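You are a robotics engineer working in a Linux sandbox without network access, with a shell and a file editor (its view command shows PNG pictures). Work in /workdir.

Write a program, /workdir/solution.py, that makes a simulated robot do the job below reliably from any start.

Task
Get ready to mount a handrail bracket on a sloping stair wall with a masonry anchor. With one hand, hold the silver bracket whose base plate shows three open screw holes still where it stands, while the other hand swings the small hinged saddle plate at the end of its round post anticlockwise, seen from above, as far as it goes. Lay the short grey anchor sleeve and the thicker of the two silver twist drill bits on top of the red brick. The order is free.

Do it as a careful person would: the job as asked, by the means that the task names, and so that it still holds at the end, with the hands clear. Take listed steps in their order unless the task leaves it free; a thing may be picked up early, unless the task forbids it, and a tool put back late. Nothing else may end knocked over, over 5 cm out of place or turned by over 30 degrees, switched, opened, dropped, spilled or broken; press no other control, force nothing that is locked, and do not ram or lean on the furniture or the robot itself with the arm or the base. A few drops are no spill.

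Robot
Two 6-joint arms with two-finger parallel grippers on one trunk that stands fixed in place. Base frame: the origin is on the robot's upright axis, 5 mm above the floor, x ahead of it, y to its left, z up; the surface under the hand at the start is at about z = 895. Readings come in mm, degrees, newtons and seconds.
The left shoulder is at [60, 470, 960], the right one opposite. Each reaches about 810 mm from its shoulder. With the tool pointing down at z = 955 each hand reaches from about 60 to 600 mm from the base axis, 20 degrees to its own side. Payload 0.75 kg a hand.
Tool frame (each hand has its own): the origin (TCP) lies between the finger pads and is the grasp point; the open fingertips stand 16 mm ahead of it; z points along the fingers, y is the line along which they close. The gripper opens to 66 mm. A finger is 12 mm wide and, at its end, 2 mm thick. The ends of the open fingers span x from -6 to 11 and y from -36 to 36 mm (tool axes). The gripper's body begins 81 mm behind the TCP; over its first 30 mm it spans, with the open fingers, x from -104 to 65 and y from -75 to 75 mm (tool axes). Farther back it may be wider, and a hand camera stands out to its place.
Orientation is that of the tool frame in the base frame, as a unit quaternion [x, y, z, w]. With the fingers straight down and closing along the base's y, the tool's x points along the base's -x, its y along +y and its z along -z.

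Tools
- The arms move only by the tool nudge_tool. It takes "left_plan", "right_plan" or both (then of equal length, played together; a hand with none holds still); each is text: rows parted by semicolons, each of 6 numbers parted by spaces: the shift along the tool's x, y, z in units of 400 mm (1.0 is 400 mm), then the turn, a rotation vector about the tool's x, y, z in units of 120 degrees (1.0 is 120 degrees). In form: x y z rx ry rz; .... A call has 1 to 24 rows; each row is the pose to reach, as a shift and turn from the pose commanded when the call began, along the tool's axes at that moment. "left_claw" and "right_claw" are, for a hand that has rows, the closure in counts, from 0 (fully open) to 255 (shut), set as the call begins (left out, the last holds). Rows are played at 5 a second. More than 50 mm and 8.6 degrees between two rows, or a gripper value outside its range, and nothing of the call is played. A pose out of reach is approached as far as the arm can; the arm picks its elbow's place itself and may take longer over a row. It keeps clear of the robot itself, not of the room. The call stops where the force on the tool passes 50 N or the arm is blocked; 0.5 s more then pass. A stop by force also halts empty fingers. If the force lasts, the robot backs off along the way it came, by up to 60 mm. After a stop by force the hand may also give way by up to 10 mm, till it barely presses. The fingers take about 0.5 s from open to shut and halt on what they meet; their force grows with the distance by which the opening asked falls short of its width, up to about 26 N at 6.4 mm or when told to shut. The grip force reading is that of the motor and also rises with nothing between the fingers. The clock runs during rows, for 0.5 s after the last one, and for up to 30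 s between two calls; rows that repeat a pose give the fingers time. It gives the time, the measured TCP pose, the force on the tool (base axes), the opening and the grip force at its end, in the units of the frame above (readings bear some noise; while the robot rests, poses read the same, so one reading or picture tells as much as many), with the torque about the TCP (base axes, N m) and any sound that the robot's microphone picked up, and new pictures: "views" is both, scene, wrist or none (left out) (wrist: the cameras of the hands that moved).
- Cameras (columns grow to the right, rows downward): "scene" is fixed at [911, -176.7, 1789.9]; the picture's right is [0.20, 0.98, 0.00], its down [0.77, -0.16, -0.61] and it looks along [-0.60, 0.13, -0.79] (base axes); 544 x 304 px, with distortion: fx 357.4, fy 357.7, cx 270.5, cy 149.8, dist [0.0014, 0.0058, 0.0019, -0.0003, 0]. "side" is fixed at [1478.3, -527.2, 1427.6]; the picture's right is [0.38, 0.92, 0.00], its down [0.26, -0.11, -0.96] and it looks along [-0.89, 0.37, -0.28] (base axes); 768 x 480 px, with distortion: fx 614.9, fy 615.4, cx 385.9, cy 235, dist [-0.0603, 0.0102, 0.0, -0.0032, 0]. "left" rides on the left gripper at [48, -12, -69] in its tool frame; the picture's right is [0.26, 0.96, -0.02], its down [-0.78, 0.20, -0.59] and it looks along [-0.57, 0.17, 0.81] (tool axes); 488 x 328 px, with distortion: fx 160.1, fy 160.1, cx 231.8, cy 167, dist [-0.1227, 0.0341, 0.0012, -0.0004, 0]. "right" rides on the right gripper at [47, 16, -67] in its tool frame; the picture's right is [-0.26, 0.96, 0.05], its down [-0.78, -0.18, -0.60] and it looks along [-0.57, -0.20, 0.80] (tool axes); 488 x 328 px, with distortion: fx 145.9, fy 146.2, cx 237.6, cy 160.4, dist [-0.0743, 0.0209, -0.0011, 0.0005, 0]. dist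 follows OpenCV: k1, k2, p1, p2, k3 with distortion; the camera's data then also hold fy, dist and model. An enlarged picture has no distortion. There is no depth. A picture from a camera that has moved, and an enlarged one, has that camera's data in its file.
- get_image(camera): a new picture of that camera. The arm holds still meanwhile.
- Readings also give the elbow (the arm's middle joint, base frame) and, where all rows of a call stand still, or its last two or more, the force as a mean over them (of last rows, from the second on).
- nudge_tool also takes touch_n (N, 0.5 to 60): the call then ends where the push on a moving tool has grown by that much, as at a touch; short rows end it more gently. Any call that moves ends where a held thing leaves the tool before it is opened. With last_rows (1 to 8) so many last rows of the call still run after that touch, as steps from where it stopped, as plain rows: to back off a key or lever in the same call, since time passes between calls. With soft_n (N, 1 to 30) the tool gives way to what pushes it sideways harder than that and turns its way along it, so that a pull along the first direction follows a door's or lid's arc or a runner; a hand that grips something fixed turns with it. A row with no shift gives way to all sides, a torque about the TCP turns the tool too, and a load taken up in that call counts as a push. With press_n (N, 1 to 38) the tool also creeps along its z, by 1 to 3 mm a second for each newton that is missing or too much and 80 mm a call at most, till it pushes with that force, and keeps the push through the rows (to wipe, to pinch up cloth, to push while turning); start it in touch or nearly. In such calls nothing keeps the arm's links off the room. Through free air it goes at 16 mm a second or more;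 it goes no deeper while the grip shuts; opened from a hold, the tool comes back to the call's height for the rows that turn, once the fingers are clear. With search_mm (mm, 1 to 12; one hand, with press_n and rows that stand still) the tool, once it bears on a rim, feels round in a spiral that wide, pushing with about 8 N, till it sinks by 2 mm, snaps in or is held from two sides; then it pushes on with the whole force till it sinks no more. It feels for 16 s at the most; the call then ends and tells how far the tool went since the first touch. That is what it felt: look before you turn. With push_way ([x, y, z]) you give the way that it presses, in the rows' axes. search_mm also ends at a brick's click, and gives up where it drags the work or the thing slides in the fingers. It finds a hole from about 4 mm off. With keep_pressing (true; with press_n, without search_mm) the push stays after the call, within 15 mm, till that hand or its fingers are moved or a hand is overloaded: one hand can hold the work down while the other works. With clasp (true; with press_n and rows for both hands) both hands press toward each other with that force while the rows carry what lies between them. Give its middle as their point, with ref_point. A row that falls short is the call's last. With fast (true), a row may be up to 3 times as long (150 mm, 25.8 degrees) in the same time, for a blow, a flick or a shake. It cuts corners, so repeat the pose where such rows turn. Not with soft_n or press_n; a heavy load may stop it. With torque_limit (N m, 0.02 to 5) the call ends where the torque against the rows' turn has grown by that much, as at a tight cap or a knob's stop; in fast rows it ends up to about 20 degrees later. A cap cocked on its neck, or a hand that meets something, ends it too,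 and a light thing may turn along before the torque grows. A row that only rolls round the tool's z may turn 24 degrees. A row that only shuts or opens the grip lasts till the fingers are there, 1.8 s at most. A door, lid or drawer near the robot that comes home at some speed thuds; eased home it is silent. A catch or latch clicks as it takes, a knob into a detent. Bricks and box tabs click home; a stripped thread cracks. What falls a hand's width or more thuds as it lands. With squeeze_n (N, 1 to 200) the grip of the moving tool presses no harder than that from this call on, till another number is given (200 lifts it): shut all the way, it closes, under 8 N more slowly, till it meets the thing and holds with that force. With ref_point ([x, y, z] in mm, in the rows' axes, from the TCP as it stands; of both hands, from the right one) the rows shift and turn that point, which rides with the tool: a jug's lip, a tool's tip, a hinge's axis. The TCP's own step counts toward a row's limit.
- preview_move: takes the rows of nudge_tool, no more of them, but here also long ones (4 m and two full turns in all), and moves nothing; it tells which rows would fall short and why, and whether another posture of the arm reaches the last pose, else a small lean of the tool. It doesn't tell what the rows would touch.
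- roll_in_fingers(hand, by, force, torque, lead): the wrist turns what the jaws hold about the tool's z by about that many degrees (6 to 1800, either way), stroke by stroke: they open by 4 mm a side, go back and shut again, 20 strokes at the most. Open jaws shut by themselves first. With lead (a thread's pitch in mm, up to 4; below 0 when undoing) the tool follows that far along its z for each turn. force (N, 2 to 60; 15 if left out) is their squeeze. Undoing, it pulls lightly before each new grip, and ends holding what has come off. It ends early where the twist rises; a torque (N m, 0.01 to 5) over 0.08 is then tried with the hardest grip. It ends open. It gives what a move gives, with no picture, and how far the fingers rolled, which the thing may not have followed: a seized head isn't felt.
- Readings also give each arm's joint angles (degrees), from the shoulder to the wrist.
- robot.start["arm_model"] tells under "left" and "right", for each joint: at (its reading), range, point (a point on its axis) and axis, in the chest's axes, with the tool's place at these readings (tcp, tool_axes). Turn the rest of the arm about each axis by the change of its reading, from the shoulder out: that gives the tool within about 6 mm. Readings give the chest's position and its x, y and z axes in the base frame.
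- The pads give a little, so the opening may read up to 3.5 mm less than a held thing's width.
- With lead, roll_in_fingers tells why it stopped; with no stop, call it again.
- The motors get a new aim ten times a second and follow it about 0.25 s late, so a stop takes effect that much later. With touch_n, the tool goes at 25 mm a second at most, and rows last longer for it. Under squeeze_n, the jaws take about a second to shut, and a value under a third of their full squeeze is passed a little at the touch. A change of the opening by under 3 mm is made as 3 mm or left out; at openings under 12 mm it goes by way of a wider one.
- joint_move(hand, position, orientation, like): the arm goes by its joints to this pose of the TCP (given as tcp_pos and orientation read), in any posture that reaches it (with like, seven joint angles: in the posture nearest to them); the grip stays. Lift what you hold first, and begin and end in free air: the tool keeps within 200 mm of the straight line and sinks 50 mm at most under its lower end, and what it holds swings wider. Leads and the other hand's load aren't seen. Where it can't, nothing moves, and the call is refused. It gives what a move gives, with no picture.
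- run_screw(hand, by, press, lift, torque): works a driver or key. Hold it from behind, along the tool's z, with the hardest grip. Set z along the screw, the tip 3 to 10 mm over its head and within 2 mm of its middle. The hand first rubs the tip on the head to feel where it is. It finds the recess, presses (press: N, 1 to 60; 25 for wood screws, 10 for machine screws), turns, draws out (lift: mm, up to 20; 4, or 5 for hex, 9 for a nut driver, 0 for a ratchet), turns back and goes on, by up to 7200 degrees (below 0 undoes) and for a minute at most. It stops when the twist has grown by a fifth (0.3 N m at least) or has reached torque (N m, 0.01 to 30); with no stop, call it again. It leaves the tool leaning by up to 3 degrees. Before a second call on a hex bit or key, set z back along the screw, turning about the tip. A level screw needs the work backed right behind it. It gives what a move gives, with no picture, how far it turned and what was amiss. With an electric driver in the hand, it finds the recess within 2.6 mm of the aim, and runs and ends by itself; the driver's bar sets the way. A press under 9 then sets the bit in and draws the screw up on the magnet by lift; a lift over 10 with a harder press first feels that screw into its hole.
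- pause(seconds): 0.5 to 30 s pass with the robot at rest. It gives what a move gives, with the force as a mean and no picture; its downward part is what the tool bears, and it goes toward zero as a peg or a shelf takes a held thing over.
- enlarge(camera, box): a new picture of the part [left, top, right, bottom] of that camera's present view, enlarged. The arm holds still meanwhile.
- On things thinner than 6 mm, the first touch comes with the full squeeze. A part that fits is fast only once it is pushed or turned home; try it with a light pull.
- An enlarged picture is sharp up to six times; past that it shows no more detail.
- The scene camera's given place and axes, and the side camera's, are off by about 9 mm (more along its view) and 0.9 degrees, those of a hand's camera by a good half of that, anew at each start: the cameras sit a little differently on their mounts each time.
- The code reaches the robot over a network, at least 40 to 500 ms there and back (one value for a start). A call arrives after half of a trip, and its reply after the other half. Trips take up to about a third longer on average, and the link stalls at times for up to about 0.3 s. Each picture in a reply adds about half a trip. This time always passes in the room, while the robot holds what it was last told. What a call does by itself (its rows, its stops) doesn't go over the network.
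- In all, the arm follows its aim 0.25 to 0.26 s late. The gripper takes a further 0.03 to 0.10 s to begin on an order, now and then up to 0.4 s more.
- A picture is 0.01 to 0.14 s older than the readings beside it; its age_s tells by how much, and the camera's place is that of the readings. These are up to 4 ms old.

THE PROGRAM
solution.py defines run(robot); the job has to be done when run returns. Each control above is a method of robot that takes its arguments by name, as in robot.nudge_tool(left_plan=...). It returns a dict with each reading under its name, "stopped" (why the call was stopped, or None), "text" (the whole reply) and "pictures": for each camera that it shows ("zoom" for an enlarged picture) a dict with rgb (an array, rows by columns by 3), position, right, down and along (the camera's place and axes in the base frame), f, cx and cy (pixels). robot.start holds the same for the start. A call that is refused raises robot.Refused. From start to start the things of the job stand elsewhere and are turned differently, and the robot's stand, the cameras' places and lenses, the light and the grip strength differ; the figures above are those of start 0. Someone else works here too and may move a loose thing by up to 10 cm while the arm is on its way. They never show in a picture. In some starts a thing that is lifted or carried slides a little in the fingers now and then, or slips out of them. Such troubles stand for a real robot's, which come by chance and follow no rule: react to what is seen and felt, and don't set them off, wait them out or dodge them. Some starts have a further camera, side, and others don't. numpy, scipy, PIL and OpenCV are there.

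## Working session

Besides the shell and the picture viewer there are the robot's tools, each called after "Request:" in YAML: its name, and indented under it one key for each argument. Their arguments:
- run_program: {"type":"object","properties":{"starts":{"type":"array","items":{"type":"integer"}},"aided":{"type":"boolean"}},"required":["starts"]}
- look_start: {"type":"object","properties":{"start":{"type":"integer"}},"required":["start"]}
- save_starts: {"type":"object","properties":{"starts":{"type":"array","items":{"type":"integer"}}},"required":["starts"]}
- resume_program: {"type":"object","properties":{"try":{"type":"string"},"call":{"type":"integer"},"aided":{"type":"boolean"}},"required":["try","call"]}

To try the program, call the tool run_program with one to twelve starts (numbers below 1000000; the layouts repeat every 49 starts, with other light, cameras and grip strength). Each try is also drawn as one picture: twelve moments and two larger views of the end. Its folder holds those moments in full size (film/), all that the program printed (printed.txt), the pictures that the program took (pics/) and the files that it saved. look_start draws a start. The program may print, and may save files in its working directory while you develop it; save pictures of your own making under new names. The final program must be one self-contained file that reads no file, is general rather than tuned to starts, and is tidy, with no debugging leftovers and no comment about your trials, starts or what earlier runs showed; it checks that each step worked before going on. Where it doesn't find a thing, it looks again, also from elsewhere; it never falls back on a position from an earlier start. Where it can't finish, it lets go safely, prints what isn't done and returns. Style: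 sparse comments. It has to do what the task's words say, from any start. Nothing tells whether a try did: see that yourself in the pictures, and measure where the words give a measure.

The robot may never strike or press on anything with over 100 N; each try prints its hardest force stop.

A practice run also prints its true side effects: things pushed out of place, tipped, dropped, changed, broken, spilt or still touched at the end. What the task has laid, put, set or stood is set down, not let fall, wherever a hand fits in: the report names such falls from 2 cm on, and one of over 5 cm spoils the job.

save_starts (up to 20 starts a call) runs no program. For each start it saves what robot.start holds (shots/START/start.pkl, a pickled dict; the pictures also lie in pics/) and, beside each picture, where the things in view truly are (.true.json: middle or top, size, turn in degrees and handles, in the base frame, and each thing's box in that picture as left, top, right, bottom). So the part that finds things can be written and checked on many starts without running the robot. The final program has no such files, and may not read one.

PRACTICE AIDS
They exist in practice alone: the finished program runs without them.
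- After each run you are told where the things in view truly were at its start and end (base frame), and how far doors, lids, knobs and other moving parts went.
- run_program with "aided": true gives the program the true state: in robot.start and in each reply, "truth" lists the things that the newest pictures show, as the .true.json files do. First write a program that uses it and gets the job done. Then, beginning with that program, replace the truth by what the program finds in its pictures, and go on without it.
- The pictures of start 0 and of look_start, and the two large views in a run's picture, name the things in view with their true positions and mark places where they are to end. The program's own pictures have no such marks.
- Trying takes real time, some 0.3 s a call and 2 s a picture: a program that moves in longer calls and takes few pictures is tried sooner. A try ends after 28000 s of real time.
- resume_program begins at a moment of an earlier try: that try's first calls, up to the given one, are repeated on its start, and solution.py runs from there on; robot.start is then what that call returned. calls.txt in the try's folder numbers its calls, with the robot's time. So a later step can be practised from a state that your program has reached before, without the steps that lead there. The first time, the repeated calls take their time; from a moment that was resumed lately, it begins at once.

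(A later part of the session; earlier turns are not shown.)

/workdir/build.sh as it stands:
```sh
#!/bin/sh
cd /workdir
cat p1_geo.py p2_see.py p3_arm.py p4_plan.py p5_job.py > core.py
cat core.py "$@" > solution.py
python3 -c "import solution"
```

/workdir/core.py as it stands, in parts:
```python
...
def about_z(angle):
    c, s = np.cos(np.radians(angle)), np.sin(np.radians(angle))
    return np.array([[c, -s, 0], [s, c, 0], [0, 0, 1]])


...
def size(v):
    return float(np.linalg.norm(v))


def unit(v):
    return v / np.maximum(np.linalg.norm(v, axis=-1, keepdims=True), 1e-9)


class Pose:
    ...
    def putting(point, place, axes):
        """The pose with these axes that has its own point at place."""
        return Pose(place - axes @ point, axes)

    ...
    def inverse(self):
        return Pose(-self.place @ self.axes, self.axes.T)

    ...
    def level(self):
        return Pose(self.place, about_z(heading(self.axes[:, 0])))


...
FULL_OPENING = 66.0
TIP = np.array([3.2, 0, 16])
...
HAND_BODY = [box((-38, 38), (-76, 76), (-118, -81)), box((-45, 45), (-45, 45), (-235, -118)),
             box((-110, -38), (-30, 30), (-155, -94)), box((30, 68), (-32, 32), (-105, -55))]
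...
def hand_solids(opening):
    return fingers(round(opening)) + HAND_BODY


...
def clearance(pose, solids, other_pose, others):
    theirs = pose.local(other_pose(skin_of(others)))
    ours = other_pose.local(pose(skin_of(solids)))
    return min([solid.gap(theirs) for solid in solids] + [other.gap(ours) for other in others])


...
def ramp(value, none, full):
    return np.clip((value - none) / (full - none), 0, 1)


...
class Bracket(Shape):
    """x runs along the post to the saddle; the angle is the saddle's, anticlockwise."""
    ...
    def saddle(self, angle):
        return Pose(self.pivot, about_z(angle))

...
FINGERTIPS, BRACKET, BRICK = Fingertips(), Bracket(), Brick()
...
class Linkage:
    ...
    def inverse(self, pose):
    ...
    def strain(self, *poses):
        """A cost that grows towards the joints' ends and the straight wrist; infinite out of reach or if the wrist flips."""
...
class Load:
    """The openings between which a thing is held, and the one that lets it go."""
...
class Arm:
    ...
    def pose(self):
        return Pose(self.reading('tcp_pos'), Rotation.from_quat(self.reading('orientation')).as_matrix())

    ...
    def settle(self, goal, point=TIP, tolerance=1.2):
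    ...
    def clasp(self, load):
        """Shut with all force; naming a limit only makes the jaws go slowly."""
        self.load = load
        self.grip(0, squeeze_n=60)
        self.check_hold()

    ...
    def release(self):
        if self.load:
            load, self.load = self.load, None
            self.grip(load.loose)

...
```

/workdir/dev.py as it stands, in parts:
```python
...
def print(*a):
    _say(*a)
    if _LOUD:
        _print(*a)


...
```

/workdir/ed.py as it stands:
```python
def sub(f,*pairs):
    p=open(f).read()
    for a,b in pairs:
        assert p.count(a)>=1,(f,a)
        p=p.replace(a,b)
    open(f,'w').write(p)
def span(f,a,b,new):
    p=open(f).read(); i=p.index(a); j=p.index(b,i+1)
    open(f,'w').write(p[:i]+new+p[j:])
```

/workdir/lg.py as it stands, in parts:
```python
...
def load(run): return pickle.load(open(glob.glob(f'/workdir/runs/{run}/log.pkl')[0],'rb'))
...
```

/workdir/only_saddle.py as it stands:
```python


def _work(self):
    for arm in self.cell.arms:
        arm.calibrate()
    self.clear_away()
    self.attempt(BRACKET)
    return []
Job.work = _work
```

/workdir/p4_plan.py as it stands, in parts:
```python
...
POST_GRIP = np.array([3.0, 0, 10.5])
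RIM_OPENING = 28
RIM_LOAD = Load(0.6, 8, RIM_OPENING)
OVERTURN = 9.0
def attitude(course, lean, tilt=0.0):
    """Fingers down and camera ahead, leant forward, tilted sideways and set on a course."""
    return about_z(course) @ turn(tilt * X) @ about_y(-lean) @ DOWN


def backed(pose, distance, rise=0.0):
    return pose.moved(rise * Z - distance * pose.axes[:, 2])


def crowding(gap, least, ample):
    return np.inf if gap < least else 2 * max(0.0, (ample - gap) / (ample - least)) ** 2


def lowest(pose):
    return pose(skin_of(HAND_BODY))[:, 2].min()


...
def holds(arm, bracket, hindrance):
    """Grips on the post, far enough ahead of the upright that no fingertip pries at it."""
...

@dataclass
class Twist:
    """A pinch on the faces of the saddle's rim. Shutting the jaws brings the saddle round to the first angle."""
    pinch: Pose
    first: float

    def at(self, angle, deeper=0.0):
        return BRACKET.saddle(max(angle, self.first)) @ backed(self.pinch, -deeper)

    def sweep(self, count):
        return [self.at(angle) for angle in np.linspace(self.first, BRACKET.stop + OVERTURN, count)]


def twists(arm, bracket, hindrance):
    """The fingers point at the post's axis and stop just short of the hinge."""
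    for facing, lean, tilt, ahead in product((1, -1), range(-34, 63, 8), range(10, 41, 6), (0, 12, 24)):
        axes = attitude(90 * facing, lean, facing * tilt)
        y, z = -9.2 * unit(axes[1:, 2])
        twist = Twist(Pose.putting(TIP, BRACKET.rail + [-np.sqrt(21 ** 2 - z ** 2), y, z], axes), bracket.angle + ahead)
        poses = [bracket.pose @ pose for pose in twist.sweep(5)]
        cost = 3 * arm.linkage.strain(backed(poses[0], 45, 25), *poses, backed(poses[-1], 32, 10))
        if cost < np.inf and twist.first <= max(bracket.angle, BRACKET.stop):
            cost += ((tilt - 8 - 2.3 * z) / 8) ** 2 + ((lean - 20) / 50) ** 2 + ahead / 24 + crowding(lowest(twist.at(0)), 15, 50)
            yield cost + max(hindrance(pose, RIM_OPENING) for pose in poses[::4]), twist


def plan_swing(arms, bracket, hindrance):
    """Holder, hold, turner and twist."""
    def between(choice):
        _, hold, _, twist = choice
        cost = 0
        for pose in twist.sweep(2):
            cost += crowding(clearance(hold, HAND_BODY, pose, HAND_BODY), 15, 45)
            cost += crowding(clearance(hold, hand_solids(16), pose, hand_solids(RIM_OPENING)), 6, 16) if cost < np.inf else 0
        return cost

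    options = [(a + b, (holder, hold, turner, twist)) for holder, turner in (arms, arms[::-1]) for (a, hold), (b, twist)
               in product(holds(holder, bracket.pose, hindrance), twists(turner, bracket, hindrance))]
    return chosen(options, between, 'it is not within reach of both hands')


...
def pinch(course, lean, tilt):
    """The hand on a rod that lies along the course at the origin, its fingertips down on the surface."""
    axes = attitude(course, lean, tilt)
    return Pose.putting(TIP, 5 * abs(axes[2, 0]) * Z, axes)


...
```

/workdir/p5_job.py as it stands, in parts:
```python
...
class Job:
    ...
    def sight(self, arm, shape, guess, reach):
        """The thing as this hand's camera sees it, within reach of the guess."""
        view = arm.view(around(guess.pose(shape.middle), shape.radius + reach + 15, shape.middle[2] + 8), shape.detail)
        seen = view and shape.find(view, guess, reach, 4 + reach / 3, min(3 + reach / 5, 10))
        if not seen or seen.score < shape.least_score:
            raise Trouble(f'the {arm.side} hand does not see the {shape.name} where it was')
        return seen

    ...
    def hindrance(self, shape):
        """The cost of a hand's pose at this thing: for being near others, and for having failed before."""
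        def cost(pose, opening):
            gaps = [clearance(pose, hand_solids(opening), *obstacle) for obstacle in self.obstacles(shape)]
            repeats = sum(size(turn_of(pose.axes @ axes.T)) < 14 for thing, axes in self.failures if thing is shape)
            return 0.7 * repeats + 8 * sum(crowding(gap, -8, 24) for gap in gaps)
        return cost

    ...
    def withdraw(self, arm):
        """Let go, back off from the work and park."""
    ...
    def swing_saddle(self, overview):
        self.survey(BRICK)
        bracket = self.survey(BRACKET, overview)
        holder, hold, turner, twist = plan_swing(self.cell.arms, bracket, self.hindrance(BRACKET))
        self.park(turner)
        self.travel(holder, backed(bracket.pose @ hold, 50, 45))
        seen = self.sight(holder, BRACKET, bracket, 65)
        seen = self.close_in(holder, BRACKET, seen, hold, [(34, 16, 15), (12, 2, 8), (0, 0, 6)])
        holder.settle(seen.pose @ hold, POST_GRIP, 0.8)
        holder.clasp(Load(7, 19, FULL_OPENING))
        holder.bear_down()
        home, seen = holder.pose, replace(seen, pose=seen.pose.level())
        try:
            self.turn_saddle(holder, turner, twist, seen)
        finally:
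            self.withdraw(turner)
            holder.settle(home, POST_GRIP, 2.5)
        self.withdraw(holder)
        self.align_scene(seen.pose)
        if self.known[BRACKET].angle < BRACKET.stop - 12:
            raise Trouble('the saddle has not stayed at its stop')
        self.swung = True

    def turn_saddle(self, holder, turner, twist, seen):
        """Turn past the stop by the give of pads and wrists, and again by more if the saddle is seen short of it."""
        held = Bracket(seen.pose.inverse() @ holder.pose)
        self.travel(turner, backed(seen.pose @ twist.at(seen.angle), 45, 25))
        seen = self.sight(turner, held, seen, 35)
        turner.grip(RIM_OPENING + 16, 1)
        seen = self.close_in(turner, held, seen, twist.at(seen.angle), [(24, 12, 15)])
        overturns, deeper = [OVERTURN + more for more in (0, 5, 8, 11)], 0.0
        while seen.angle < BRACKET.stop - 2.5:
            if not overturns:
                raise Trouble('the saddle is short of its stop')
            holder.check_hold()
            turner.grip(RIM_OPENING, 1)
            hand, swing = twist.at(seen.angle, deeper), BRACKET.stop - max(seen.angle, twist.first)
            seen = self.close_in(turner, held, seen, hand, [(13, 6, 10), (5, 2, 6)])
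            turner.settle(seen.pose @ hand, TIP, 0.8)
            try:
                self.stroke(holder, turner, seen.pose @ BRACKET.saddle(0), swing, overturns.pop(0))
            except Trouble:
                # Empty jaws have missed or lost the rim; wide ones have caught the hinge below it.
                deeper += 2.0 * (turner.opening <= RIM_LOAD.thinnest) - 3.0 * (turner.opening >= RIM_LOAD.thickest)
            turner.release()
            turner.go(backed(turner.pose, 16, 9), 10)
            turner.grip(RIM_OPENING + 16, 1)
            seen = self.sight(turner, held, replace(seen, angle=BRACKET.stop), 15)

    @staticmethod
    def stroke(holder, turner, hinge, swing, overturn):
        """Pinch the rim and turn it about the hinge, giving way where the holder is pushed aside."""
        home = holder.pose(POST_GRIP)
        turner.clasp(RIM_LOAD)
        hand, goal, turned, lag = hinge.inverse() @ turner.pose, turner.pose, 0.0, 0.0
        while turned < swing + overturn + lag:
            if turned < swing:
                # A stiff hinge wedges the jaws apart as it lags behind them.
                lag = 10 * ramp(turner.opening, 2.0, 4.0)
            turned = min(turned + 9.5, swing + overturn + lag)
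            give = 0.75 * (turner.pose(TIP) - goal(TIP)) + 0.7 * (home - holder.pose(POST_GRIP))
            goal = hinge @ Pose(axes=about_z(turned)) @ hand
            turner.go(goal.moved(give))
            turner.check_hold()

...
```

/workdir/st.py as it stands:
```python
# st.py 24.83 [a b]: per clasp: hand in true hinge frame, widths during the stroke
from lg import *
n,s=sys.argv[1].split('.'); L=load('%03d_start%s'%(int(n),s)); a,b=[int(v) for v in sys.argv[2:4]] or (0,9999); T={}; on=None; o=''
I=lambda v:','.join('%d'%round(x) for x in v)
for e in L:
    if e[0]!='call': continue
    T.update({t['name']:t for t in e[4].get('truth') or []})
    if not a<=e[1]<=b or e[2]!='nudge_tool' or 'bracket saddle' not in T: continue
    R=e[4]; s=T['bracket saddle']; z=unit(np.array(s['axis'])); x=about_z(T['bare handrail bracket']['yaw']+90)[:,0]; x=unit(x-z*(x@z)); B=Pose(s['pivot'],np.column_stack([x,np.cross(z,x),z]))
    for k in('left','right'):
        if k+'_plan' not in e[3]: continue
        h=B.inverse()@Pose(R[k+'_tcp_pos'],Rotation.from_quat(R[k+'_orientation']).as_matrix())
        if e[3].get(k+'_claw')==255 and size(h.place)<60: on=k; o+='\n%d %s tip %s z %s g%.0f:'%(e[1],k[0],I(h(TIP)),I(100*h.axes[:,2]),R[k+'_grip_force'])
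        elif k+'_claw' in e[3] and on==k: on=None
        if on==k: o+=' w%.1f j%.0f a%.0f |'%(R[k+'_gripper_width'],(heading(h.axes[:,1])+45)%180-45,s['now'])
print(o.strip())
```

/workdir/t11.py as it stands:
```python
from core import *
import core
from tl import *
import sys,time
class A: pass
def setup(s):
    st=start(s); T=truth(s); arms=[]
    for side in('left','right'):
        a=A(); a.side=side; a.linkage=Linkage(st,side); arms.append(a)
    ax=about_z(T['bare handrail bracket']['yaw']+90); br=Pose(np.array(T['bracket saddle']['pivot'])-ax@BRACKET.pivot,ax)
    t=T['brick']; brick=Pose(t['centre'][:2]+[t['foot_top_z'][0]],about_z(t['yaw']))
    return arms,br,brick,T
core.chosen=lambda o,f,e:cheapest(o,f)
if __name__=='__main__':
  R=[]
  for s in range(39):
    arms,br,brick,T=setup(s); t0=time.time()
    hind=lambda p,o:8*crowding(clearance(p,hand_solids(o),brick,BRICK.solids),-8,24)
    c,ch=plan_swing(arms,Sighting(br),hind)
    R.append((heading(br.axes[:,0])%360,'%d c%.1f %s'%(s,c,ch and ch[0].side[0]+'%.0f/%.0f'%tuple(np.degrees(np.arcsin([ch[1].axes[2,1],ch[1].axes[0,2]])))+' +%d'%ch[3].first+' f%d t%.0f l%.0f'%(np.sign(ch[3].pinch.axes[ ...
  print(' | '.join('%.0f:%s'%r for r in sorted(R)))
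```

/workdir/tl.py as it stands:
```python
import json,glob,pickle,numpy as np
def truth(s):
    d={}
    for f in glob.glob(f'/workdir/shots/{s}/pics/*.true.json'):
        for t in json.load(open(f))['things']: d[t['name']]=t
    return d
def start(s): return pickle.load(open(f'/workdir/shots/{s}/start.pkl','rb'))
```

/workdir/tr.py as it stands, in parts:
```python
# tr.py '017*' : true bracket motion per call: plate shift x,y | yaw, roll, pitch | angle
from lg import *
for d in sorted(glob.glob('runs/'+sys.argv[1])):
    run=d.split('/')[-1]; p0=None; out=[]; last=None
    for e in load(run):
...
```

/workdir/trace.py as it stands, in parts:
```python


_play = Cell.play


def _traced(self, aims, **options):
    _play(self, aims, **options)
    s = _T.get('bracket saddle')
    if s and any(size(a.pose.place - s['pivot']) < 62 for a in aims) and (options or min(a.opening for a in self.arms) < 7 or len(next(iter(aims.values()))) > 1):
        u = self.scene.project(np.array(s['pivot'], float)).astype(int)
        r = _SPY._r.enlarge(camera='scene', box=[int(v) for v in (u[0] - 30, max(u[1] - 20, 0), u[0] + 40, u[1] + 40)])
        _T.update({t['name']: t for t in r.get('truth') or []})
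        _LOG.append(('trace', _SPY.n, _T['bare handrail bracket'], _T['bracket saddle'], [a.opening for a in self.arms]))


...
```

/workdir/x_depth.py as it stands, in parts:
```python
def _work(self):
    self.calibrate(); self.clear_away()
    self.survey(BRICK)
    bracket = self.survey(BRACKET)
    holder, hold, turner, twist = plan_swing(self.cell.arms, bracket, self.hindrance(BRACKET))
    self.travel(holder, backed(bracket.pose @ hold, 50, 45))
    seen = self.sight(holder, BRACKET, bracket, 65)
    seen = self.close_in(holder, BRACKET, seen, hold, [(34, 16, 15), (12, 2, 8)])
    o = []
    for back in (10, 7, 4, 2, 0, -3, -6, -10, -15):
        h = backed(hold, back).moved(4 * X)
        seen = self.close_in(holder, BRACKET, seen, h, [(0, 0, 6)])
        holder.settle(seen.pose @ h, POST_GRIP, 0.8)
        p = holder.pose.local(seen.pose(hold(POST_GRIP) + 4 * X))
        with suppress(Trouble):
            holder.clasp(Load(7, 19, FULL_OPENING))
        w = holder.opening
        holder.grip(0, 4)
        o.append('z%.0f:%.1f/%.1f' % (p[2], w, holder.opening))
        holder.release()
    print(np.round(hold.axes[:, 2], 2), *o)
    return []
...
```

```bash
cd /workdir; cp p4_plan.py p4_v31.txt; cat > t39.py <<'E'
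from t11 import *
for s in (3,1,36,34,33,35,11,24):
    arms,br,brick,T=setup(s); L,R=arms; o=''
    hind=lambda p,o:8*crowding(clearance(p,hand_solids(o),brick,BRICK.solids),-8,24)
    H=sorted(holds(L,br,hind),key=lambda h:h[0])[:60]
    for facing in (1,-1):
      for lean in (-10,0,10,20,30):
        p=Pose.putting(POST_GRIP,8.5*X,attitude(90-90*facing,facing*lean,facing*47.7))
        ok=[an for an in range(-4,80,2) if R.linkage.strain(br@BRACKET.saddle(an)@p)<np.inf]
        q=BRACKET.saddle(0)@p
        hc=next((c for c,h in H if clearance(h,hand_solids(16),q,hand_solids(56))>12 and clearance(h,HAND_BODY,q,HAND_BODY)>20),np.inf)
        o+=' f%d l%d %s h%.1f|'%(facing,lean,ok and '%d..%d'%(ok[0],ok[-1]),hc)
    print(s,o)
print(p.axes[:,2],lowest(q),T['bracket saddle'])
E
python3 t39.py
```

```text
3  f1 l-10 -4..66 h0.3| f1 l0 -4..78 h0.6| f1 l10 -4..74 h1.2| f1 l20 -4..72 h1.9| f1 l30 -4..72 hinf| f-1 l-10 -4..64 h0.3| f-1 l0 -4..76 h0.3| f-1 l10 -4..78 h0.9| f-1 l20 -4..78 hinf| f-1 l30 -4..78 hinf|
1  f1 l-10 -4..60 h0.7| f1 l0 -4..58 h0.7| f1 l10 -4..58 h1.2| f1 l20 -4..60 hinf| f1 l30 -4..78 hinf| f-1 l-10 -4..78 h0.7| f-1 l0 -4..78 h0.7| f-1 l10 -4..78 h0.9| f-1 l20 -4..78 hinf| f-1 l30 -4..78 hinf|
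36  f1 l-10 -4..16 h0.3| f1 l0 10..24 h0.6| f1 l10 22..40 hinf| f1 l20 28..60 hinf| f1 l30 34..78 hinf| f-1 l-10 -4..16 h0.3| f-1 l0 6..22 h0.3| f-1 l10 20..36 h0.9| f-1 l20 26..56 hinf| f-1 l30 32..76 hinf|
34  f1 l-10 -4..36 h0.6| f1 l0 -4..48 h0.6| f1 l10 -4..62 h1.2| f1 l20 -4..70 hinf| f1 l30 2..68 hinf| f-1 l-10 -4..34 h0.6| f-1 l0 -4..46 h0.6| f-1 l10 -4..60 h0.9| f-1 l20 -4..74 hinf| f-1 l30 0..78 hinf|
33  f1 l-10 -4..38 h0.9| f1 l0 -4..52 h0.9| f1 l10 -4..66 h1.2| f1 l20 -4..62 hinf| f1 l30 -4..60 hinf| f-1 l-10 -4..38 h0.9| f-1 l0 -4..50 h0.9| f-1 l10 -4..62 h0.9| f-1 l20 -4..78 hinf| f-1 l30 -4..78 hinf|
35  f1 l-10 -4..26 h0.9| f1 l0 -4..38 h0.9| f1 l10 -4..52 hinf| f1 l20 -4..66 hinf| f1 l30 -4..62 hinf| f-1 l-10 -4..24 h0.9| f-1 l0 -4..36 h0.9| f-1 l10 -4..50 h0.9| f-1 l20 -4..64 hinf| f-1 l30 -4..78 hinf|
11  f1 l-10 [] h1.0| f1 l0 [] h1.0| f1 l10 [] hinf| f1 l20 10..32 hinf| f1 l30 14..52 hinf| f-1 l-10 [] h1.0| f-1 l0 [] h1.0| f-1 l10 [] h1.0| f-1 l20 10..28 hinf| f-1 l30 12..50 hinf|
24  f1 l-10 -4..42 h1.1| f1 l0 -4..42 h1.6| f1 l10 -4..38 hinf| f1 l20 -4..78 hinf| f1 l30 -4..78 hinf| f-1 l-10 -4..40 h1.0| f-1 l0 -4..52 h1.3| f-1 l10 -4..66 h1.6| f-1 l20 -4..78 hinf| f-1 l30 -4..78 hinf|
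[ 0.5         0.64053932 -0.58284593] 51.34072073463638 {'name': 'bracket saddle', 'centre': [426.0, 26.0, 959.0], 'handles': [[428.0, 25.0, 959.0]], 'moves': 'turns', 'axis': [0.0, 0.0, 1.0], 'pivot': [422.0, 28.0, 959.0], 'now': -0.0, 'shut_open': [-40.0, 40.0]}
```

```bash
cd /workdir && python3 - <<'E'
from ed import *
span('p4_plan.py','@dataclass\nclass Twist','def plan_swing','''@dataclass
class Twist:
    """A grip on the saddle. Shutting the jaws brings the saddle round to the first angle."""
    grip: Pose
    load: Load
    first: float

    def at(self, angle, deeper=0.0):
        return BRACKET.saddle(max(angle, self.first)) @ backed(self.grip, -deeper)

    def sweep(self, count):
        return [self.at(angle) for angle in np.linspace(self.first, BRACKET.stop + OVERTURN, count)]


def saddle_grips(angle):
    """Twists with their costs: on the rim's faces, just short of the hinge, or across two opposite corners."""
    for facing, lean, tilt, ahead in product((1, -1), range(-34, 47, 8), range(22, 41, 6), (0, 12, 24)):
        axes = attitude(90 * facing, lean, facing * tilt)
        y, z = -9.2 * unit(axes[1:, 2])
        grip = Pose.putting(TIP, BRACKET.rail + [-np.sqrt(21 ** 2 - z ** 2), y, z], axes)
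        yield size([(tilt - 8 - 2.3 * z) / 8, (lean - 20) / 50]) ** 2 + ahead / 24, Twist(grip, RIM_LOAD, angle + ahead)
    for facing, lean, tilt in product((1, -1), range(-30, 16, 5), (-48, 48, 53, 58)):
        grip = Pose.putting(PADS, 8.5 * X, attitude(90 - 90 * facing, facing * lean, facing * tilt))
        yield 0.5 + size([(abs(tilt) - 48) / 8, lean / 30]) ** 2 + (facing < 0), Twist(grip, CORNER_LOAD, angle)


def twists(arm, bracket, hindrance):
    for cost, twist in saddle_grips(bracket.angle):
        poses = [bracket.pose @ pose for pose in twist.sweep(5)]
        cost += 3 * arm.linkage.strain(backed(poses[0], 45, 25), *poses, backed(poses[-1], 32, 10))
        if cost < np.inf and twist.first <= max(bracket.angle, BRACKET.stop):
            cost += crowding(lowest(twist.at(0)), 15, 50)
            yield cost + max(hindrance(pose, twist.load.loose) for pose in poses[::4]), twist


''')
sub('p4_plan.py',("RIM_OPENING = 28\nRIM_LOAD = Load(0.6, 8, RIM_OPENING)","POST_LOAD, RIM_LOAD, CORNER_LOAD = Load(7, 19, FULL_OPENING), Load(0.6, 8, 28), Load(30, 45, 56)"),
("hand_solids(RIM_OPENING)","hand_solids(twist.load.loose)"))
import re
for f in('p4_plan.py','p5_job.py'):
    t=open(f).read().replace('POST_GRIP','PADS'); open(f,'w').write(t)
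t=open('p5_job.py').read()
t=t.replace("turner.grip(RIM_OPENING + 16, 1)","turner.grip(wide, 1)").replace("turner.grip(RIM_OPENING, 1)","turner.grip(load.loose, 1)").replace("RIM_LOAD","load").replace("Load(7, 19, FULL_OPENING)","POST_LOAD")
t=t.replace("        held = Bracket(seen.pose.inverse() @ holder.pose)\n","        held = Bracket(seen.pose.inverse() @ holder.pose)\n        load, wide = twist.load, min(twist.load.loose + 16, FULL_OPENING)\n")
t=t.replace("self.stroke(holder, turner, seen","self.stroke(holder, turner, load, seen").replace("def stroke(holder, turner, hinge","def stroke(holder, turner, load, hinge")
t=t.replace("            if turned < swing:\n","            if turned < swing and load is RIM_LOAD:\n")
open('p5_job.py','w').write(t)
E
./build.sh && python3 - <<'E'
t=open('/workdir/t11.py').read()
t=t.replace("' +%d'%ch[3].first+' f%d t%.0f l%.0f'%(np.sign(ch[3].pinch.axes[1,0]),np.degrees(np.arcsin(abs(ch[3].pinch.axes[2,1]))),np.degrees(np.arcsin(ch[3].pinch.axes[1,2]))*np.sign(ch[3].pinch.axes[1,0]))","' +%d'%ch[3].first+(' C%d'%np.sign(ch[3].grip.axes[0,0]) if ch[3].load is CORNER_LOAD else '')+' %d,%d'%tuple(100*ch[3].grip.axes[:2,2])")
open('/workdir/t11.py','w').write(t)
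E
python3 t11.py
```

```text
202:23 c1.3 l-24/48 +0 -55,-10 | 206:16 c2.1 l-48/36 +0 -55,-3 | 209:19 c1.0 l-18/48 +0 -55,10 | 210:9 c2.5 l-36/48 +12 -55,3 | 222:32 c1.3 l-36/48 +0 -45,24 | 227:18 c1.0 l-24/48 +0 -45,24 | 228:21 c0.6 l6/48 +0 -40,49 | 230:30 c1.2 l-18/48 +0 -55,10 | 231:5 c0.7 l6/48 +0 -40,49 | 236:27 c1.0 l-12/48 +0 -44,30 | 238:7 c0.6 l6/48 +0 -40,49 | 243:20 c0.9 l6/48 +12 -40,49 | 243:37 c1.5 l6/48 +24 -40,49 | 250:2 c0.6 l6/48 +0 -40,49 | 260:31 c0.9 l0/48 +0 -44,30 | 260:6 c1.0 l-12/48 +0 -44,30 | 262:0 c0.9 l6/48 +0 -55,17 | 265:13 c1.2 l12/48 +0 -42,43 | 267:12 c1.2 l12/48 +0 -42,43 | 267:25 c0.9 l6/48 +0 -55,17 | 273:26 c1.1 l0/48 +0 -44,30 | 273:8 c0.9 l6/48 +0 -55,17 | 274:10 c0.9 l6/48 +0 -55,17 | 275:17 c1.2 l12/48 +0 -42,43 | 276:14 c1.2 l12/48 +0 -42,43 | 276:22 c1.2 l12/48 +0 -42,43 | 281:15 c1.0 l0/48 +0 -44,30 | 282:28 c1.1 l12/48 +0 -44,30 | 285:4 c1.2 l12/48 +0 -42,43 | 295:29 c1.7 l18/48 +0 -38,55 | 301:3 c1.6 l18/48 +24 -26,71 | 306:1 c2.2 l-30/48 +24 -26,71 | 311:36 c5.0 l48/36 +0 C1 8,84 | 318:34 c3.0 l48/36 +0 C1 17,73 | 322:33 c3.0 l48/36 +0 C1 8,74 | 324:38 cinf None | 326:35 c3.5 l54/24 +0 C1 25,71 | 333:11 c5.7 r-60/24 +24 -36,-61 | 333:24 c5.2 l60/24 +0 C-1 0,74
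```

```bash
cd /workdir && ./build.sh dev.py only_saddle.py trace.py && sed -i 's/min(a.opening for a in self.arms) < 7/all(a.load for a in self.arms)/; s/\[a.opening for a in self.arms\]/[0 if a.load else 66 for a in self.arms]/' trace.py && ./build.sh dev.py only_saddle.py trace.py
```

```text
(no output)
```

Request:
run_program:
  starts: [83,84,85]
  aided: true

```text
start 83: the program ran to its end; ended at 93 s after 77 calls; force stops 0; side effects: none; picture: runs/032_start83/film.png
truly, at the start (base frame, mm): bare handrail bracket middle [374.0, 144.0, 930.0], turned -132.0 degrees; bracket saddle middle [424.0, 100.0, 959.0], turned to -0.0 degrees (shut -40.0, open 40.0); lead anchor middle [468.0, 210.0, 898.0], turned -111.0 degrees; brick middle [610.0, 235.0, 925.0], turned -86.0 degrees; thick masonry bit middle [498.0, 186.0, 897.0], turned -27.0 degrees; drill speed slider middle [498.0, -434.0, 1136.0], slid to 0.0 (shut 0.0, open 12.0); hammer drill middle [505.0, -431.0, 1034.0], turned 112.0 degrees; drill direction switch middle [519.0, -426.0, 1073.0], slid to -0.0 (shut -5.0, open 5.0); drill trigger middle [536.0, -419.0, 1055.0], slid to -0.0 (shut 0.0, open 8.0); pointed pan-head screw middle [459.0, 255.0, 897.0], turned 30.0 degrees; drill mode collar middle [558.0, -410.0, 1103.0], turned to 45.0 degrees (shut 0.0, open 90.0); drill chuck middle [588.0, -397.0, 1103.0], turned to 0.0 degrees (shut 0.0, open 150.0); battery pack middle [526.0, -423.0, 918.0], turned 112.0 degrees; safety goggles middle [494.0, -638.0, 925.0], turned 110.0 degrees; pack release button middle [580.0, -401.0, 912.0], turned to -0.0 degrees (shut 0.0, open 12.0); machine screw middle [558.0, 33.0, 897.0], turned 88.0 degrees
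truly, at the end (base frame, mm): bare handrail bracket middle [361.0, 136.0, 930.0], turned -131.0 degrees; bracket saddle middle [411.0, 92.0, 959.0], turned to -0.3 degrees (shut -40.0, open 40.0); lead anchor middle [468.0, 210.0, 898.0], turned -111.0 degrees; brick middle [610.0, 235.0, 925.0], turned -86.0 degrees; thick masonry bit middle [498.0, 186.0, 897.0], turned -27.0 degrees; drill speed slider middle [498.0, -434.0, 1136.0], slid to 0.0 (shut 0.0, open 12.0); hammer drill middle [505.0, -431.0, 1034.0], turned 112.0 degrees; drill direction switch middle [519.0, -426.0, 1073.0], slid to -0.0 (shut -5.0, open 5.0); drill mode collar middle [558.0, -410.0, 1103.0], turned to 45.0 degrees (shut 0.0, open 90.0); drill trigger middle [536.0, -419.0, 1055.0], slid to -0.0 (shut 0.0, open 8.0); drill chuck middle [588.0, -397.0, 1103.0], turned to 0.0 degrees (shut 0.0, open 150.0); pointed pan-head screw middle [459.0, 255.0, 897.0], turned 30.0 degrees; battery pack middle [526.0, -423.0, 918.0], turned 112.0 degrees
truly, parts that move: bracket saddle turns from -40 (shut) to 40 (open) degrees: -0 at the start, -0.3 to 0.1 on the way, -0.3 at the end; drill speed slider slides from 0 (shut) to 12 (open) mm: 0 at the start, 0 to 0 on the way, 0 at the end; drill direction switch slides from -5 (shut) to 5 (open) mm: -0 at the start, -0 to -0 on the way, -0 at the end; drill trigger slides from 0 (shut) to 8 (open) mm: -0 at the start, -0 to -0 on the way, -0 at the end; drill mode collar turns from 0 (shut) to 90 (open) degrees: 45 at the start, 45 to 45 on the way, 45 at the end; drill chuck turns from 0 (shut) to 150 (open) degrees: 0 at the start, 0 to 0 on the way, 0 at the end; pack release button turns from 0 (shut) to 12 (open) degrees: -0 at the start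, -0 to -0 on the way, -0 at the end
bracket: the right hand does not see the bracket where it was

start 84: the program ran to its end; ended at 97 s after 81 calls; force stops 0; side effects: none; picture: runs/032_start84/film.png
truly, at the start (base frame, mm): bare handrail bracket middle [369.0, 146.0, 933.0], turned -124.0 degrees; bracket saddle middle [424.0, 108.0, 962.0], turned to -0.0 degrees (shut -40.0, open 40.0); lead anchor middle [452.0, 230.0, 901.0], turned -115.0 degrees; brick middle [608.0, 233.0, 929.0], turned 105.0 degrees; thick masonry bit middle [481.0, 204.0, 900.0], turned -31.0 degrees; drill speed slider middle [448.0, -413.0, 1139.0], slid to 0.0 (shut 0.0, open 12.0); hammer drill middle [455.0, -416.0, 1037.0], turned 68.0 degrees; drill direction switch middle [469.0, -421.0, 1077.0], slid to -0.0 (shut -5.0, open 5.0); drill trigger middle [486.0, -428.0, 1059.0], slid to -0.0 (shut 0.0, open 8.0); drill mode collar middle [508.0, -437.0, 1106.0], turned to 45.0 degrees (shut 0.0, open 90.0); drill chuck middle [539.0, -449.0, 1106.0], turned to 0.0 degrees (shut 0.0, open 150.0); pointed pan-head screw middle [446.0, 276.0, 901.0], turned 26.0 degrees; battery pack middle [476.0, -424.0, 921.0], turned 68.0 degrees; safety goggles middle [418.0, -618.0, 933.0], turned 106.0 degrees; pack release button middle [530.0, -446.0, 916.0], turned to -0.0 degrees (shut 0.0, open 12.0); machine screw middle [530.0, 47.0, 900.0], turned 84.0 degrees
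truly, at the end (base frame, mm): bare handrail bracket middle [366.0, 163.0, 933.0], turned -139.0 degrees; bracket saddle middle [410.0, 112.0, 962.0], turned to 0.1 degrees (shut -40.0, open 40.0); lead anchor middle [452.0, 230.0, 901.0], turned -115.0 degrees; brick middle [608.0, 233.0, 929.0], turned 105.0 degrees; thick masonry bit middle [481.0, 204.0, 900.0], turned -31.0 degrees; drill speed slider middle [448.0, -413.0, 1139.0], slid to 0.0 (shut 0.0, open 12.0); hammer drill middle [455.0, -416.0, 1037.0], turned 68.0 degrees; drill direction switch middle [469.0, -421.0, 1077.0], slid to -0.0 (shut -5.0, open 5.0); drill trigger middle [486.0, -428.0, 1059.0], slid to -0.0 (shut 0.0, open 8.0); drill mode collar middle [508.0, -437.0, 1106.0], turned to 45.0 degrees (shut 0.0, open 90.0); drill chuck middle [539.0, -449.0, 1106.0], turned to 0.0 degrees (shut 0.0, open 150.0); pointed pan-head screw middle [446.0, 276.0, 901.0], turned 26.0 degrees; battery pack middle [476.0, -424.0, 921.0], turned 68.0 degrees; pack release button middle [530.0, -446.0, 916.0], turned to -0.0 degrees (shut 0.0, open 12.0); thin masonry bit middle [529.0, -200.0, 899.0], turned -62.0 degrees; safety goggles middle [418.0, -618.0, 933.0], turned 106.0 degrees
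truly, parts that move: bracket saddle turns from -40 (shut) to 40 (open) degrees: -0 at the start, -0 to 0.1 on the way, 0.1 at the end; drill speed slider slides from 0 (shut) to 12 (open) mm: 0 at the start, 0 to 0 on the way, 0 at the end; drill direction switch slides from -5 (shut) to 5 (open) mm: -0 at the start, -0 to -0 on the way, -0 at the end; drill trigger slides from 0 (shut) to 8 (open) mm: -0 at the start, -0 to -0 on the way, -0 at the end; drill mode collar turns from 0 (shut) to 90 (open) degrees: 45 at the start, 45 to 45 on the way, 45 at the end; drill chuck turns from 0 (shut) to 150 (open) degrees: 0 at the start, 0 to 0 on the way, 0 at the end; pack release button turns from 0 (shut) to 12 (open) degrees: -0 at the start, -0 to -0 on the way, -0 at the end
bracket: the right hand does not see the bracket where it was

start 85: the program ran to its end; ended at 96 s after 77 calls; force stops 0; side effects: none; picture: runs/032_start85/film.png
truly, at the start (base frame, mm): bare handrail bracket middle [382.0, 203.0, 932.0], turned -139.0 degrees; bracket saddle middle [425.0, 153.0, 961.0], turned to 0.0 degrees (shut -40.0, open 40.0); lead anchor middle [497.0, 291.0, 899.0], turned -118.0 degrees; brick middle [657.0, 283.0, 927.0], turned 92.0 degrees; thick masonry bit middle [525.0, 264.0, 899.0], turned -34.0 degrees; drill speed slider middle [472.0, -352.0, 1138.0], slid to 0.0 (shut 0.0, open 12.0); hammer drill middle [479.0, -350.0, 1035.0], turned 108.0 degrees; drill direction switch middle [494.0, -345.0, 1075.0], slid to -0.0 (shut -5.0, open 5.0); drill trigger middle [511.0, -340.0, 1057.0], slid to -0.0 (shut 0.0, open 8.0); drill mode collar middle [534.0, -332.0, 1105.0], turned to 45.0 degrees (shut 0.0, open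 90.0); safety goggles middle [422.0, -553.0, 929.0], turned 103.0 degrees; pointed pan-head screw middle [494.0, 337.0, 899.0], turned 23.0 degrees; drill chuck middle [565.0, -321.0, 1105.0], turned to 0.0 degrees (shut 0.0, open 150.0); battery pack middle [501.0, -343.0, 920.0], turned 108.0 degrees; pack release button middle [556.0, -324.0, 914.0], turned to -0.0 degrees (shut 0.0, open 12.0); machine screw middle [566.0, 105.0, 899.0], turned 81.0 degrees
truly, at the end (base frame, mm): bare handrail bracket middle [381.0, 201.0, 932.0], turned -136.0 degrees; bracket saddle middle [429.0, 157.0, 961.0], turned to 40.0 degrees (shut -40.0, open 40.0); lead anchor middle [497.0, 291.0, 899.0], turned -118.0 degrees; brick middle [657.0, 283.0, 927.0], turned 92.0 degrees; thick masonry bit middle [525.0, 264.0, 899.0], turned -34.0 degrees; drill speed slider middle [472.0, -352.0, 1138.0], slid to 0.0 (shut 0.0, open 12.0); hammer drill middle [479.0, -350.0, 1035.0], turned 108.0 degrees; drill direction switch middle [494.0, -345.0, 1075.0], slid to -0.0 (shut -5.0, open 5.0); drill mode collar middle [534.0, -332.0, 1105.0], turned to 45.0 degrees (shut 0.0, open 90.0); drill trigger middle [511.0, -340.0, 1057.0], slid to -0.0 (shut 0.0, open 8.0); drill chuck middle [565.0, -321.0, 1105.0], turned to 0.0 degrees (shut 0.0, open 150.0); battery pack middle [501.0, -343.0, 920.0], turned 108.0 degrees; pointed pan-head screw middle [494.0, 337.0, 899.0], turned 23.0 degrees; safety goggles middle [422.0, -553.0, 929.0], turned 103.0 degrees; pack release button middle [556.0, -324.0, 914.0], turned to -0.0 degrees (shut 0.0, open 12.0)
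truly, parts that move: bracket saddle turns from -40 (shut) to 40 (open) degrees: 0 at the start, 0 to 40 on the way, 40 at the end; drill speed slider slides from 0 (shut) to 12 (open) mm: 0 at the start, 0 to 0 on the way, 0 at the end; drill direction switch slides from -5 (shut) to 5 (open) mm: -0 at the start, -0 to -0 on the way, -0 at the end; drill trigger slides from 0 (shut) to 8 (open) mm: -0 at the start, -0 to -0 on the way, -0 at the end; drill mode collar turns from 0 (shut) to 90 (open) degrees: 45 at the start, 45 to 45 on the way, 45 at the end; drill chuck turns from 0 (shut) to 150 (open) degrees: 0 at the start, 0 to 0 on the way, 0 at the end; pack release button turns from 0 (shut) to 12 (open) degrees: -0 at the start, -0 to -0 on the way, -0 at the end
```

```bash
cd /workdir && python3 tr.py '032*'; for s in 83 84 85; do python3 st.py 32.$s; cut -c1-60 runs/032_start$s/dev.txt | tail -n +6 | tr -s ' ' | tr '\n' ';'; echo; done
```

```text
start83 23-0,0,0 y1 r1 p0 a0|41=0,0,0 y2 r0 p0 a0|46--5,-5,9 y-5 r-25 p7 a0|56:-4,-15,0 y1 r0 p0 a0
start84 23-0,0,1 y0 r1 p0 a0|43=1,1,1 y1 r1 p0 a0|47=-3,8,4 y-13 r4 p10 a0|48--4,9,4 y-15 r3 p10 a0|58:-12,12,0 y-15 r0 p0 a0
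start85 20-0,0,0 y0 r0 p0 a0|36=0,-1,0 y0 r-1 p0 a0|37=1,-1,0 y0 r-1 p0 a9|38=0,-1,0 y0 r-1 p0 a19|39=1,-2,0 y0 r-2 p0 a29|40=1,-2,1 y0 r-2 p0 a39|41=2,-2,1 y3 r0 p-1 a40|43-1,-2,0 y3 r0 p0 a40|52:1,-2,0 y3 r0 p0 a40
23 l tip -32,-2,0 z 39,-76,-51 g33: w15.1 j90 a-0 | w15.1 j90 a-0 |
41 r tip -6,10,2 z 21,76,-62 g33: w37.2 j92 a0 | w36.9 j99 a0 | w36.4 j112 a0 | w35.4 j121 a0 | w0.0 j-11 a-0 |
 19 bracket s0.68 d[ 0 -1 2] y0 a1/-0 0.3s; 27 bracket s0.60 d[ 0 14 2] y-0 a0/-0 0.5s; 30 bracket s0.62 d[-2 14 3] y0 a0/-0 0.4s; 33 bracket s0.60 d[-4 15 3] y0 a-0/-0 0.8s; 35 bracket s0.65 d[-4 15 3] y1 a-0/-0 0.4s; 49 bracket s0.23 d[ 5 22 0] y-8 a36/-0 0.7s;bracket: the right hand does not see the bracket where it wa;
23 l tip -36,-8,-6 z 35,-77,-54 g33: w15.0 j83 a-0 | w15.0 j83 a-0 |
43 r tip 20,4,-11 z 23,71,-67 g33: w35.5 j87 a0 | w35.2 j95 a0 | w33.9 j108 a0 | w32.5 j118 a0 | w12.6 j-35 a0 |
 19 bracket s0.76 d[ 0 0 -3] y-5 a1/-0 0.2s; 27 bracket s0.59 d[ 4 -3 -7] y-1 a-0/-0 0.5s; 31 bracket s0.51 d[ 6 -3 -4] y-1 a1/-0 0.7s; 34 bracket s0.60 d[ 7 -3 -4] y-1 a1/-0 0.3s; 37 bracket s0.59 d[ 7 -3 -3] y-1 a-0/-0 0.3s; 51 bracket s0.20 d[-1 15 8] y2 a58/0 0.9s;bracket: the right hand does not see the bracket where it wa;
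20 l tip -32,-5,-8 z 60,-51,-62 g33: w15.2 j90 a0 | w15.2 j90 a0 |
36 r tip 3,5,2 z 16,86,-49 g32: w36.0 j88 a0 | w35.8 j98 a9 | w35.6 j108 a19 | w35.6 j119 a29 | w35.4 j131 a39 | w35.2 j130 a40 | w35.2 j132 a40 |
 19 bracket s0.70 d[-1 0 -4] y1 a0/0 0.2s; 25 bracket s0.65 d[-1 6 7] y0 a-1/0 0.7s; 28 bracket s0.70 d[-2 6 7] y0 a-0/0 0.4s; 31 bracket s0.67 d[-1 7 6] y-0 a1/0 0.8s; 33 bracket s0.69 d[-2 7 6] y-1 a-1/0 0.8s; 46 bracket s0.58 d[-3 7 -1] y-1 a40/40 0.4s; 60 bracket s0.60 d[ 7 6 -4] y-0 a40/40 1.5s;
```

```bash
cd /workdir; cp p4_v31.txt p4_plan.py; cp p5_v30.txt p5_job.py; python3 - <<'E'
from ed import *
for f in('p4_plan.py','p5_job.py'):
    t=open(f).read().replace('POST_GRIP','PADS').replace("Load(7, 19, FULL_OPENING)","POST_LOAD"); open(f,'w').write(t)
sub('p4_plan.py',("RIM_LOAD = Load(0.6, 8, RIM_OPENING)","POST_LOAD, RIM_LOAD = Load(7, 19, FULL_OPENING), Load(0.6, 8, RIM_OPENING)"),
("        return BRACKET.saddle(max(angle, self.first)) @ backed(self.pinch, -deeper)\n",
"""        pose = BRACKET.saddle(angle) @ backed(self.pinch, -deeper)
        return Pose.putting(PADS, pose(PADS), about_z(max(self.first - angle, 0)) @ pose.axes)
"""),
("range(-34, 63, 8), range(10, 41, 6)","range(-34, 55, 8), range(16, 41, 6)"),
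("            yield cost + max(hindrance(pose, RIM_OPENING)","            cost += min(arm.linkage.strain(bracket.pose @ twist.at(BRACKET.stop + 24)), 2)\n            yield cost + max(hindrance(pose, RIM_OPENING)"))
sub('p5_job.py',
("""            holder.settle(home, PADS, 2.5)
        self.withdraw(holder)
""","""            holder.settle(home, PADS, 2.5)
            with suppress(*self.troubles):
                self.put_back(holder, hold, seen)
        self.withdraw(holder)
"""),
("    def turn_saddle(self","""    def put_back(self, holder, hold, before):
        \"\"\"Let go of the bracket, and move it back if it has shifted in the hand.\"\"\"
        ends = np.array([X, -X]) * 50
        for _ in range(2):
            holder.release()
            now = self.sight(holder, BRACKET, replace(before, angle=BRACKET.stop), 30).pose.level()
            if max(map(size, now(ends) - before.pose(ends))) < 5:
                return
            holder.settle(now @ hold, PADS, 1)
            holder.clasp(POST_LOAD)
            holder.settle(before.pose @ hold, PADS, 1)

    def turn_saddle(self"""),
("""                # Empty jaws have missed or lost the rim; wide ones have caught the hinge below it.
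                deeper += 2.0 * (turner.opening <= RIM_LOAD.thinnest) - 3.0 * (turner.opening >= RIM_LOAD.thickest)
            turner.release()
""","""                pass
            # Empty jaws have missed or lost the rim; wide ones have caught the hinge below it.
            if turner.opening <= RIM_LOAD.thinnest:
                deeper, turner.load = deeper + 2.5, None
            elif turner.opening >= RIM_LOAD.thickest:
                deeper -= 2
            turner.release()
"""),
("""            try:
                self.stroke(holder""","""            with suppress(Trouble):
                self.stroke(holder"""),
("""            except Trouble:
                pass
""",""),
("""        while turned < swing + overturn + lag:
""","""        # A bracket that is held aslant from its right would pivot between the pads, unless braced.
        slant = unit(holder.pose.axes[:, 2] @ hinge.axes * [0, 1, 1])
        brace = hinge.axes @ slant * -0.7 * ramp(slant[1], 0.3, 0.7)
        while turned < swing + overturn + lag:
"""),
("""            turned = min(turned + 9.5, swing + overturn + lag)
            give = 0.75 * (turner.pose(TIP) - goal(TIP)) + 0.7 * (home - holder.pose(PADS))
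""","""            give = 0.7 * (home - holder.pose(PADS)) + (0.75 * (turner.pose(TIP) - goal(TIP)) if turned else lag * brace)
            turned = min(turned + 9.5, swing + overturn + lag)
"""))
t=open('t11.py').read().replace("+(' C%d'%np.sign(ch[3].grip.axes[0,0]) if ch[3].load is CORNER_LOAD else '')","").replace('.grip.','.pinch.'); open('t11.py','w').write(t)
E
./build.sh && python3 t11.py | tr '|' '\n' | awk -F'[ :]+' '{h=$2; if (NR==1) h=$1; if (h<215||h>290) printf "%s|", $0}'; ./build.sh dev.py only_saddle.py trace.py
```

```text
202:23 c1.3 l-24/48 +0 -55,-10 | 206:16 c2.3 l-48/36 +0 -55,10 | 209:19 c1.0 l-18/48 +0 -55,10 | 210:9 c2.7 l-30/36 +24 -55,10 | 295:29 c2.0 l24/48 +0 -31,55 | 301:3 c2.9 l18/48 +24 -22,80 | 306:1 c2.2 l-30/48 +24 -26,71 | 311:36 c11.7 r-66/0 +24 -22,-55 | 318:34 c8.0 r-60/12 +24 -29,-61 | 322:33 c6.6 r-54/24 +24 -29,-61 | 324:38 cinf None | 326:35 c5.2 r-54/24 +24 -36,-61 | 333:11 c5.7 r-60/24 +24 -36,-61 | 333:24 c6.4 r-54/24 +24 -29,-61|
```

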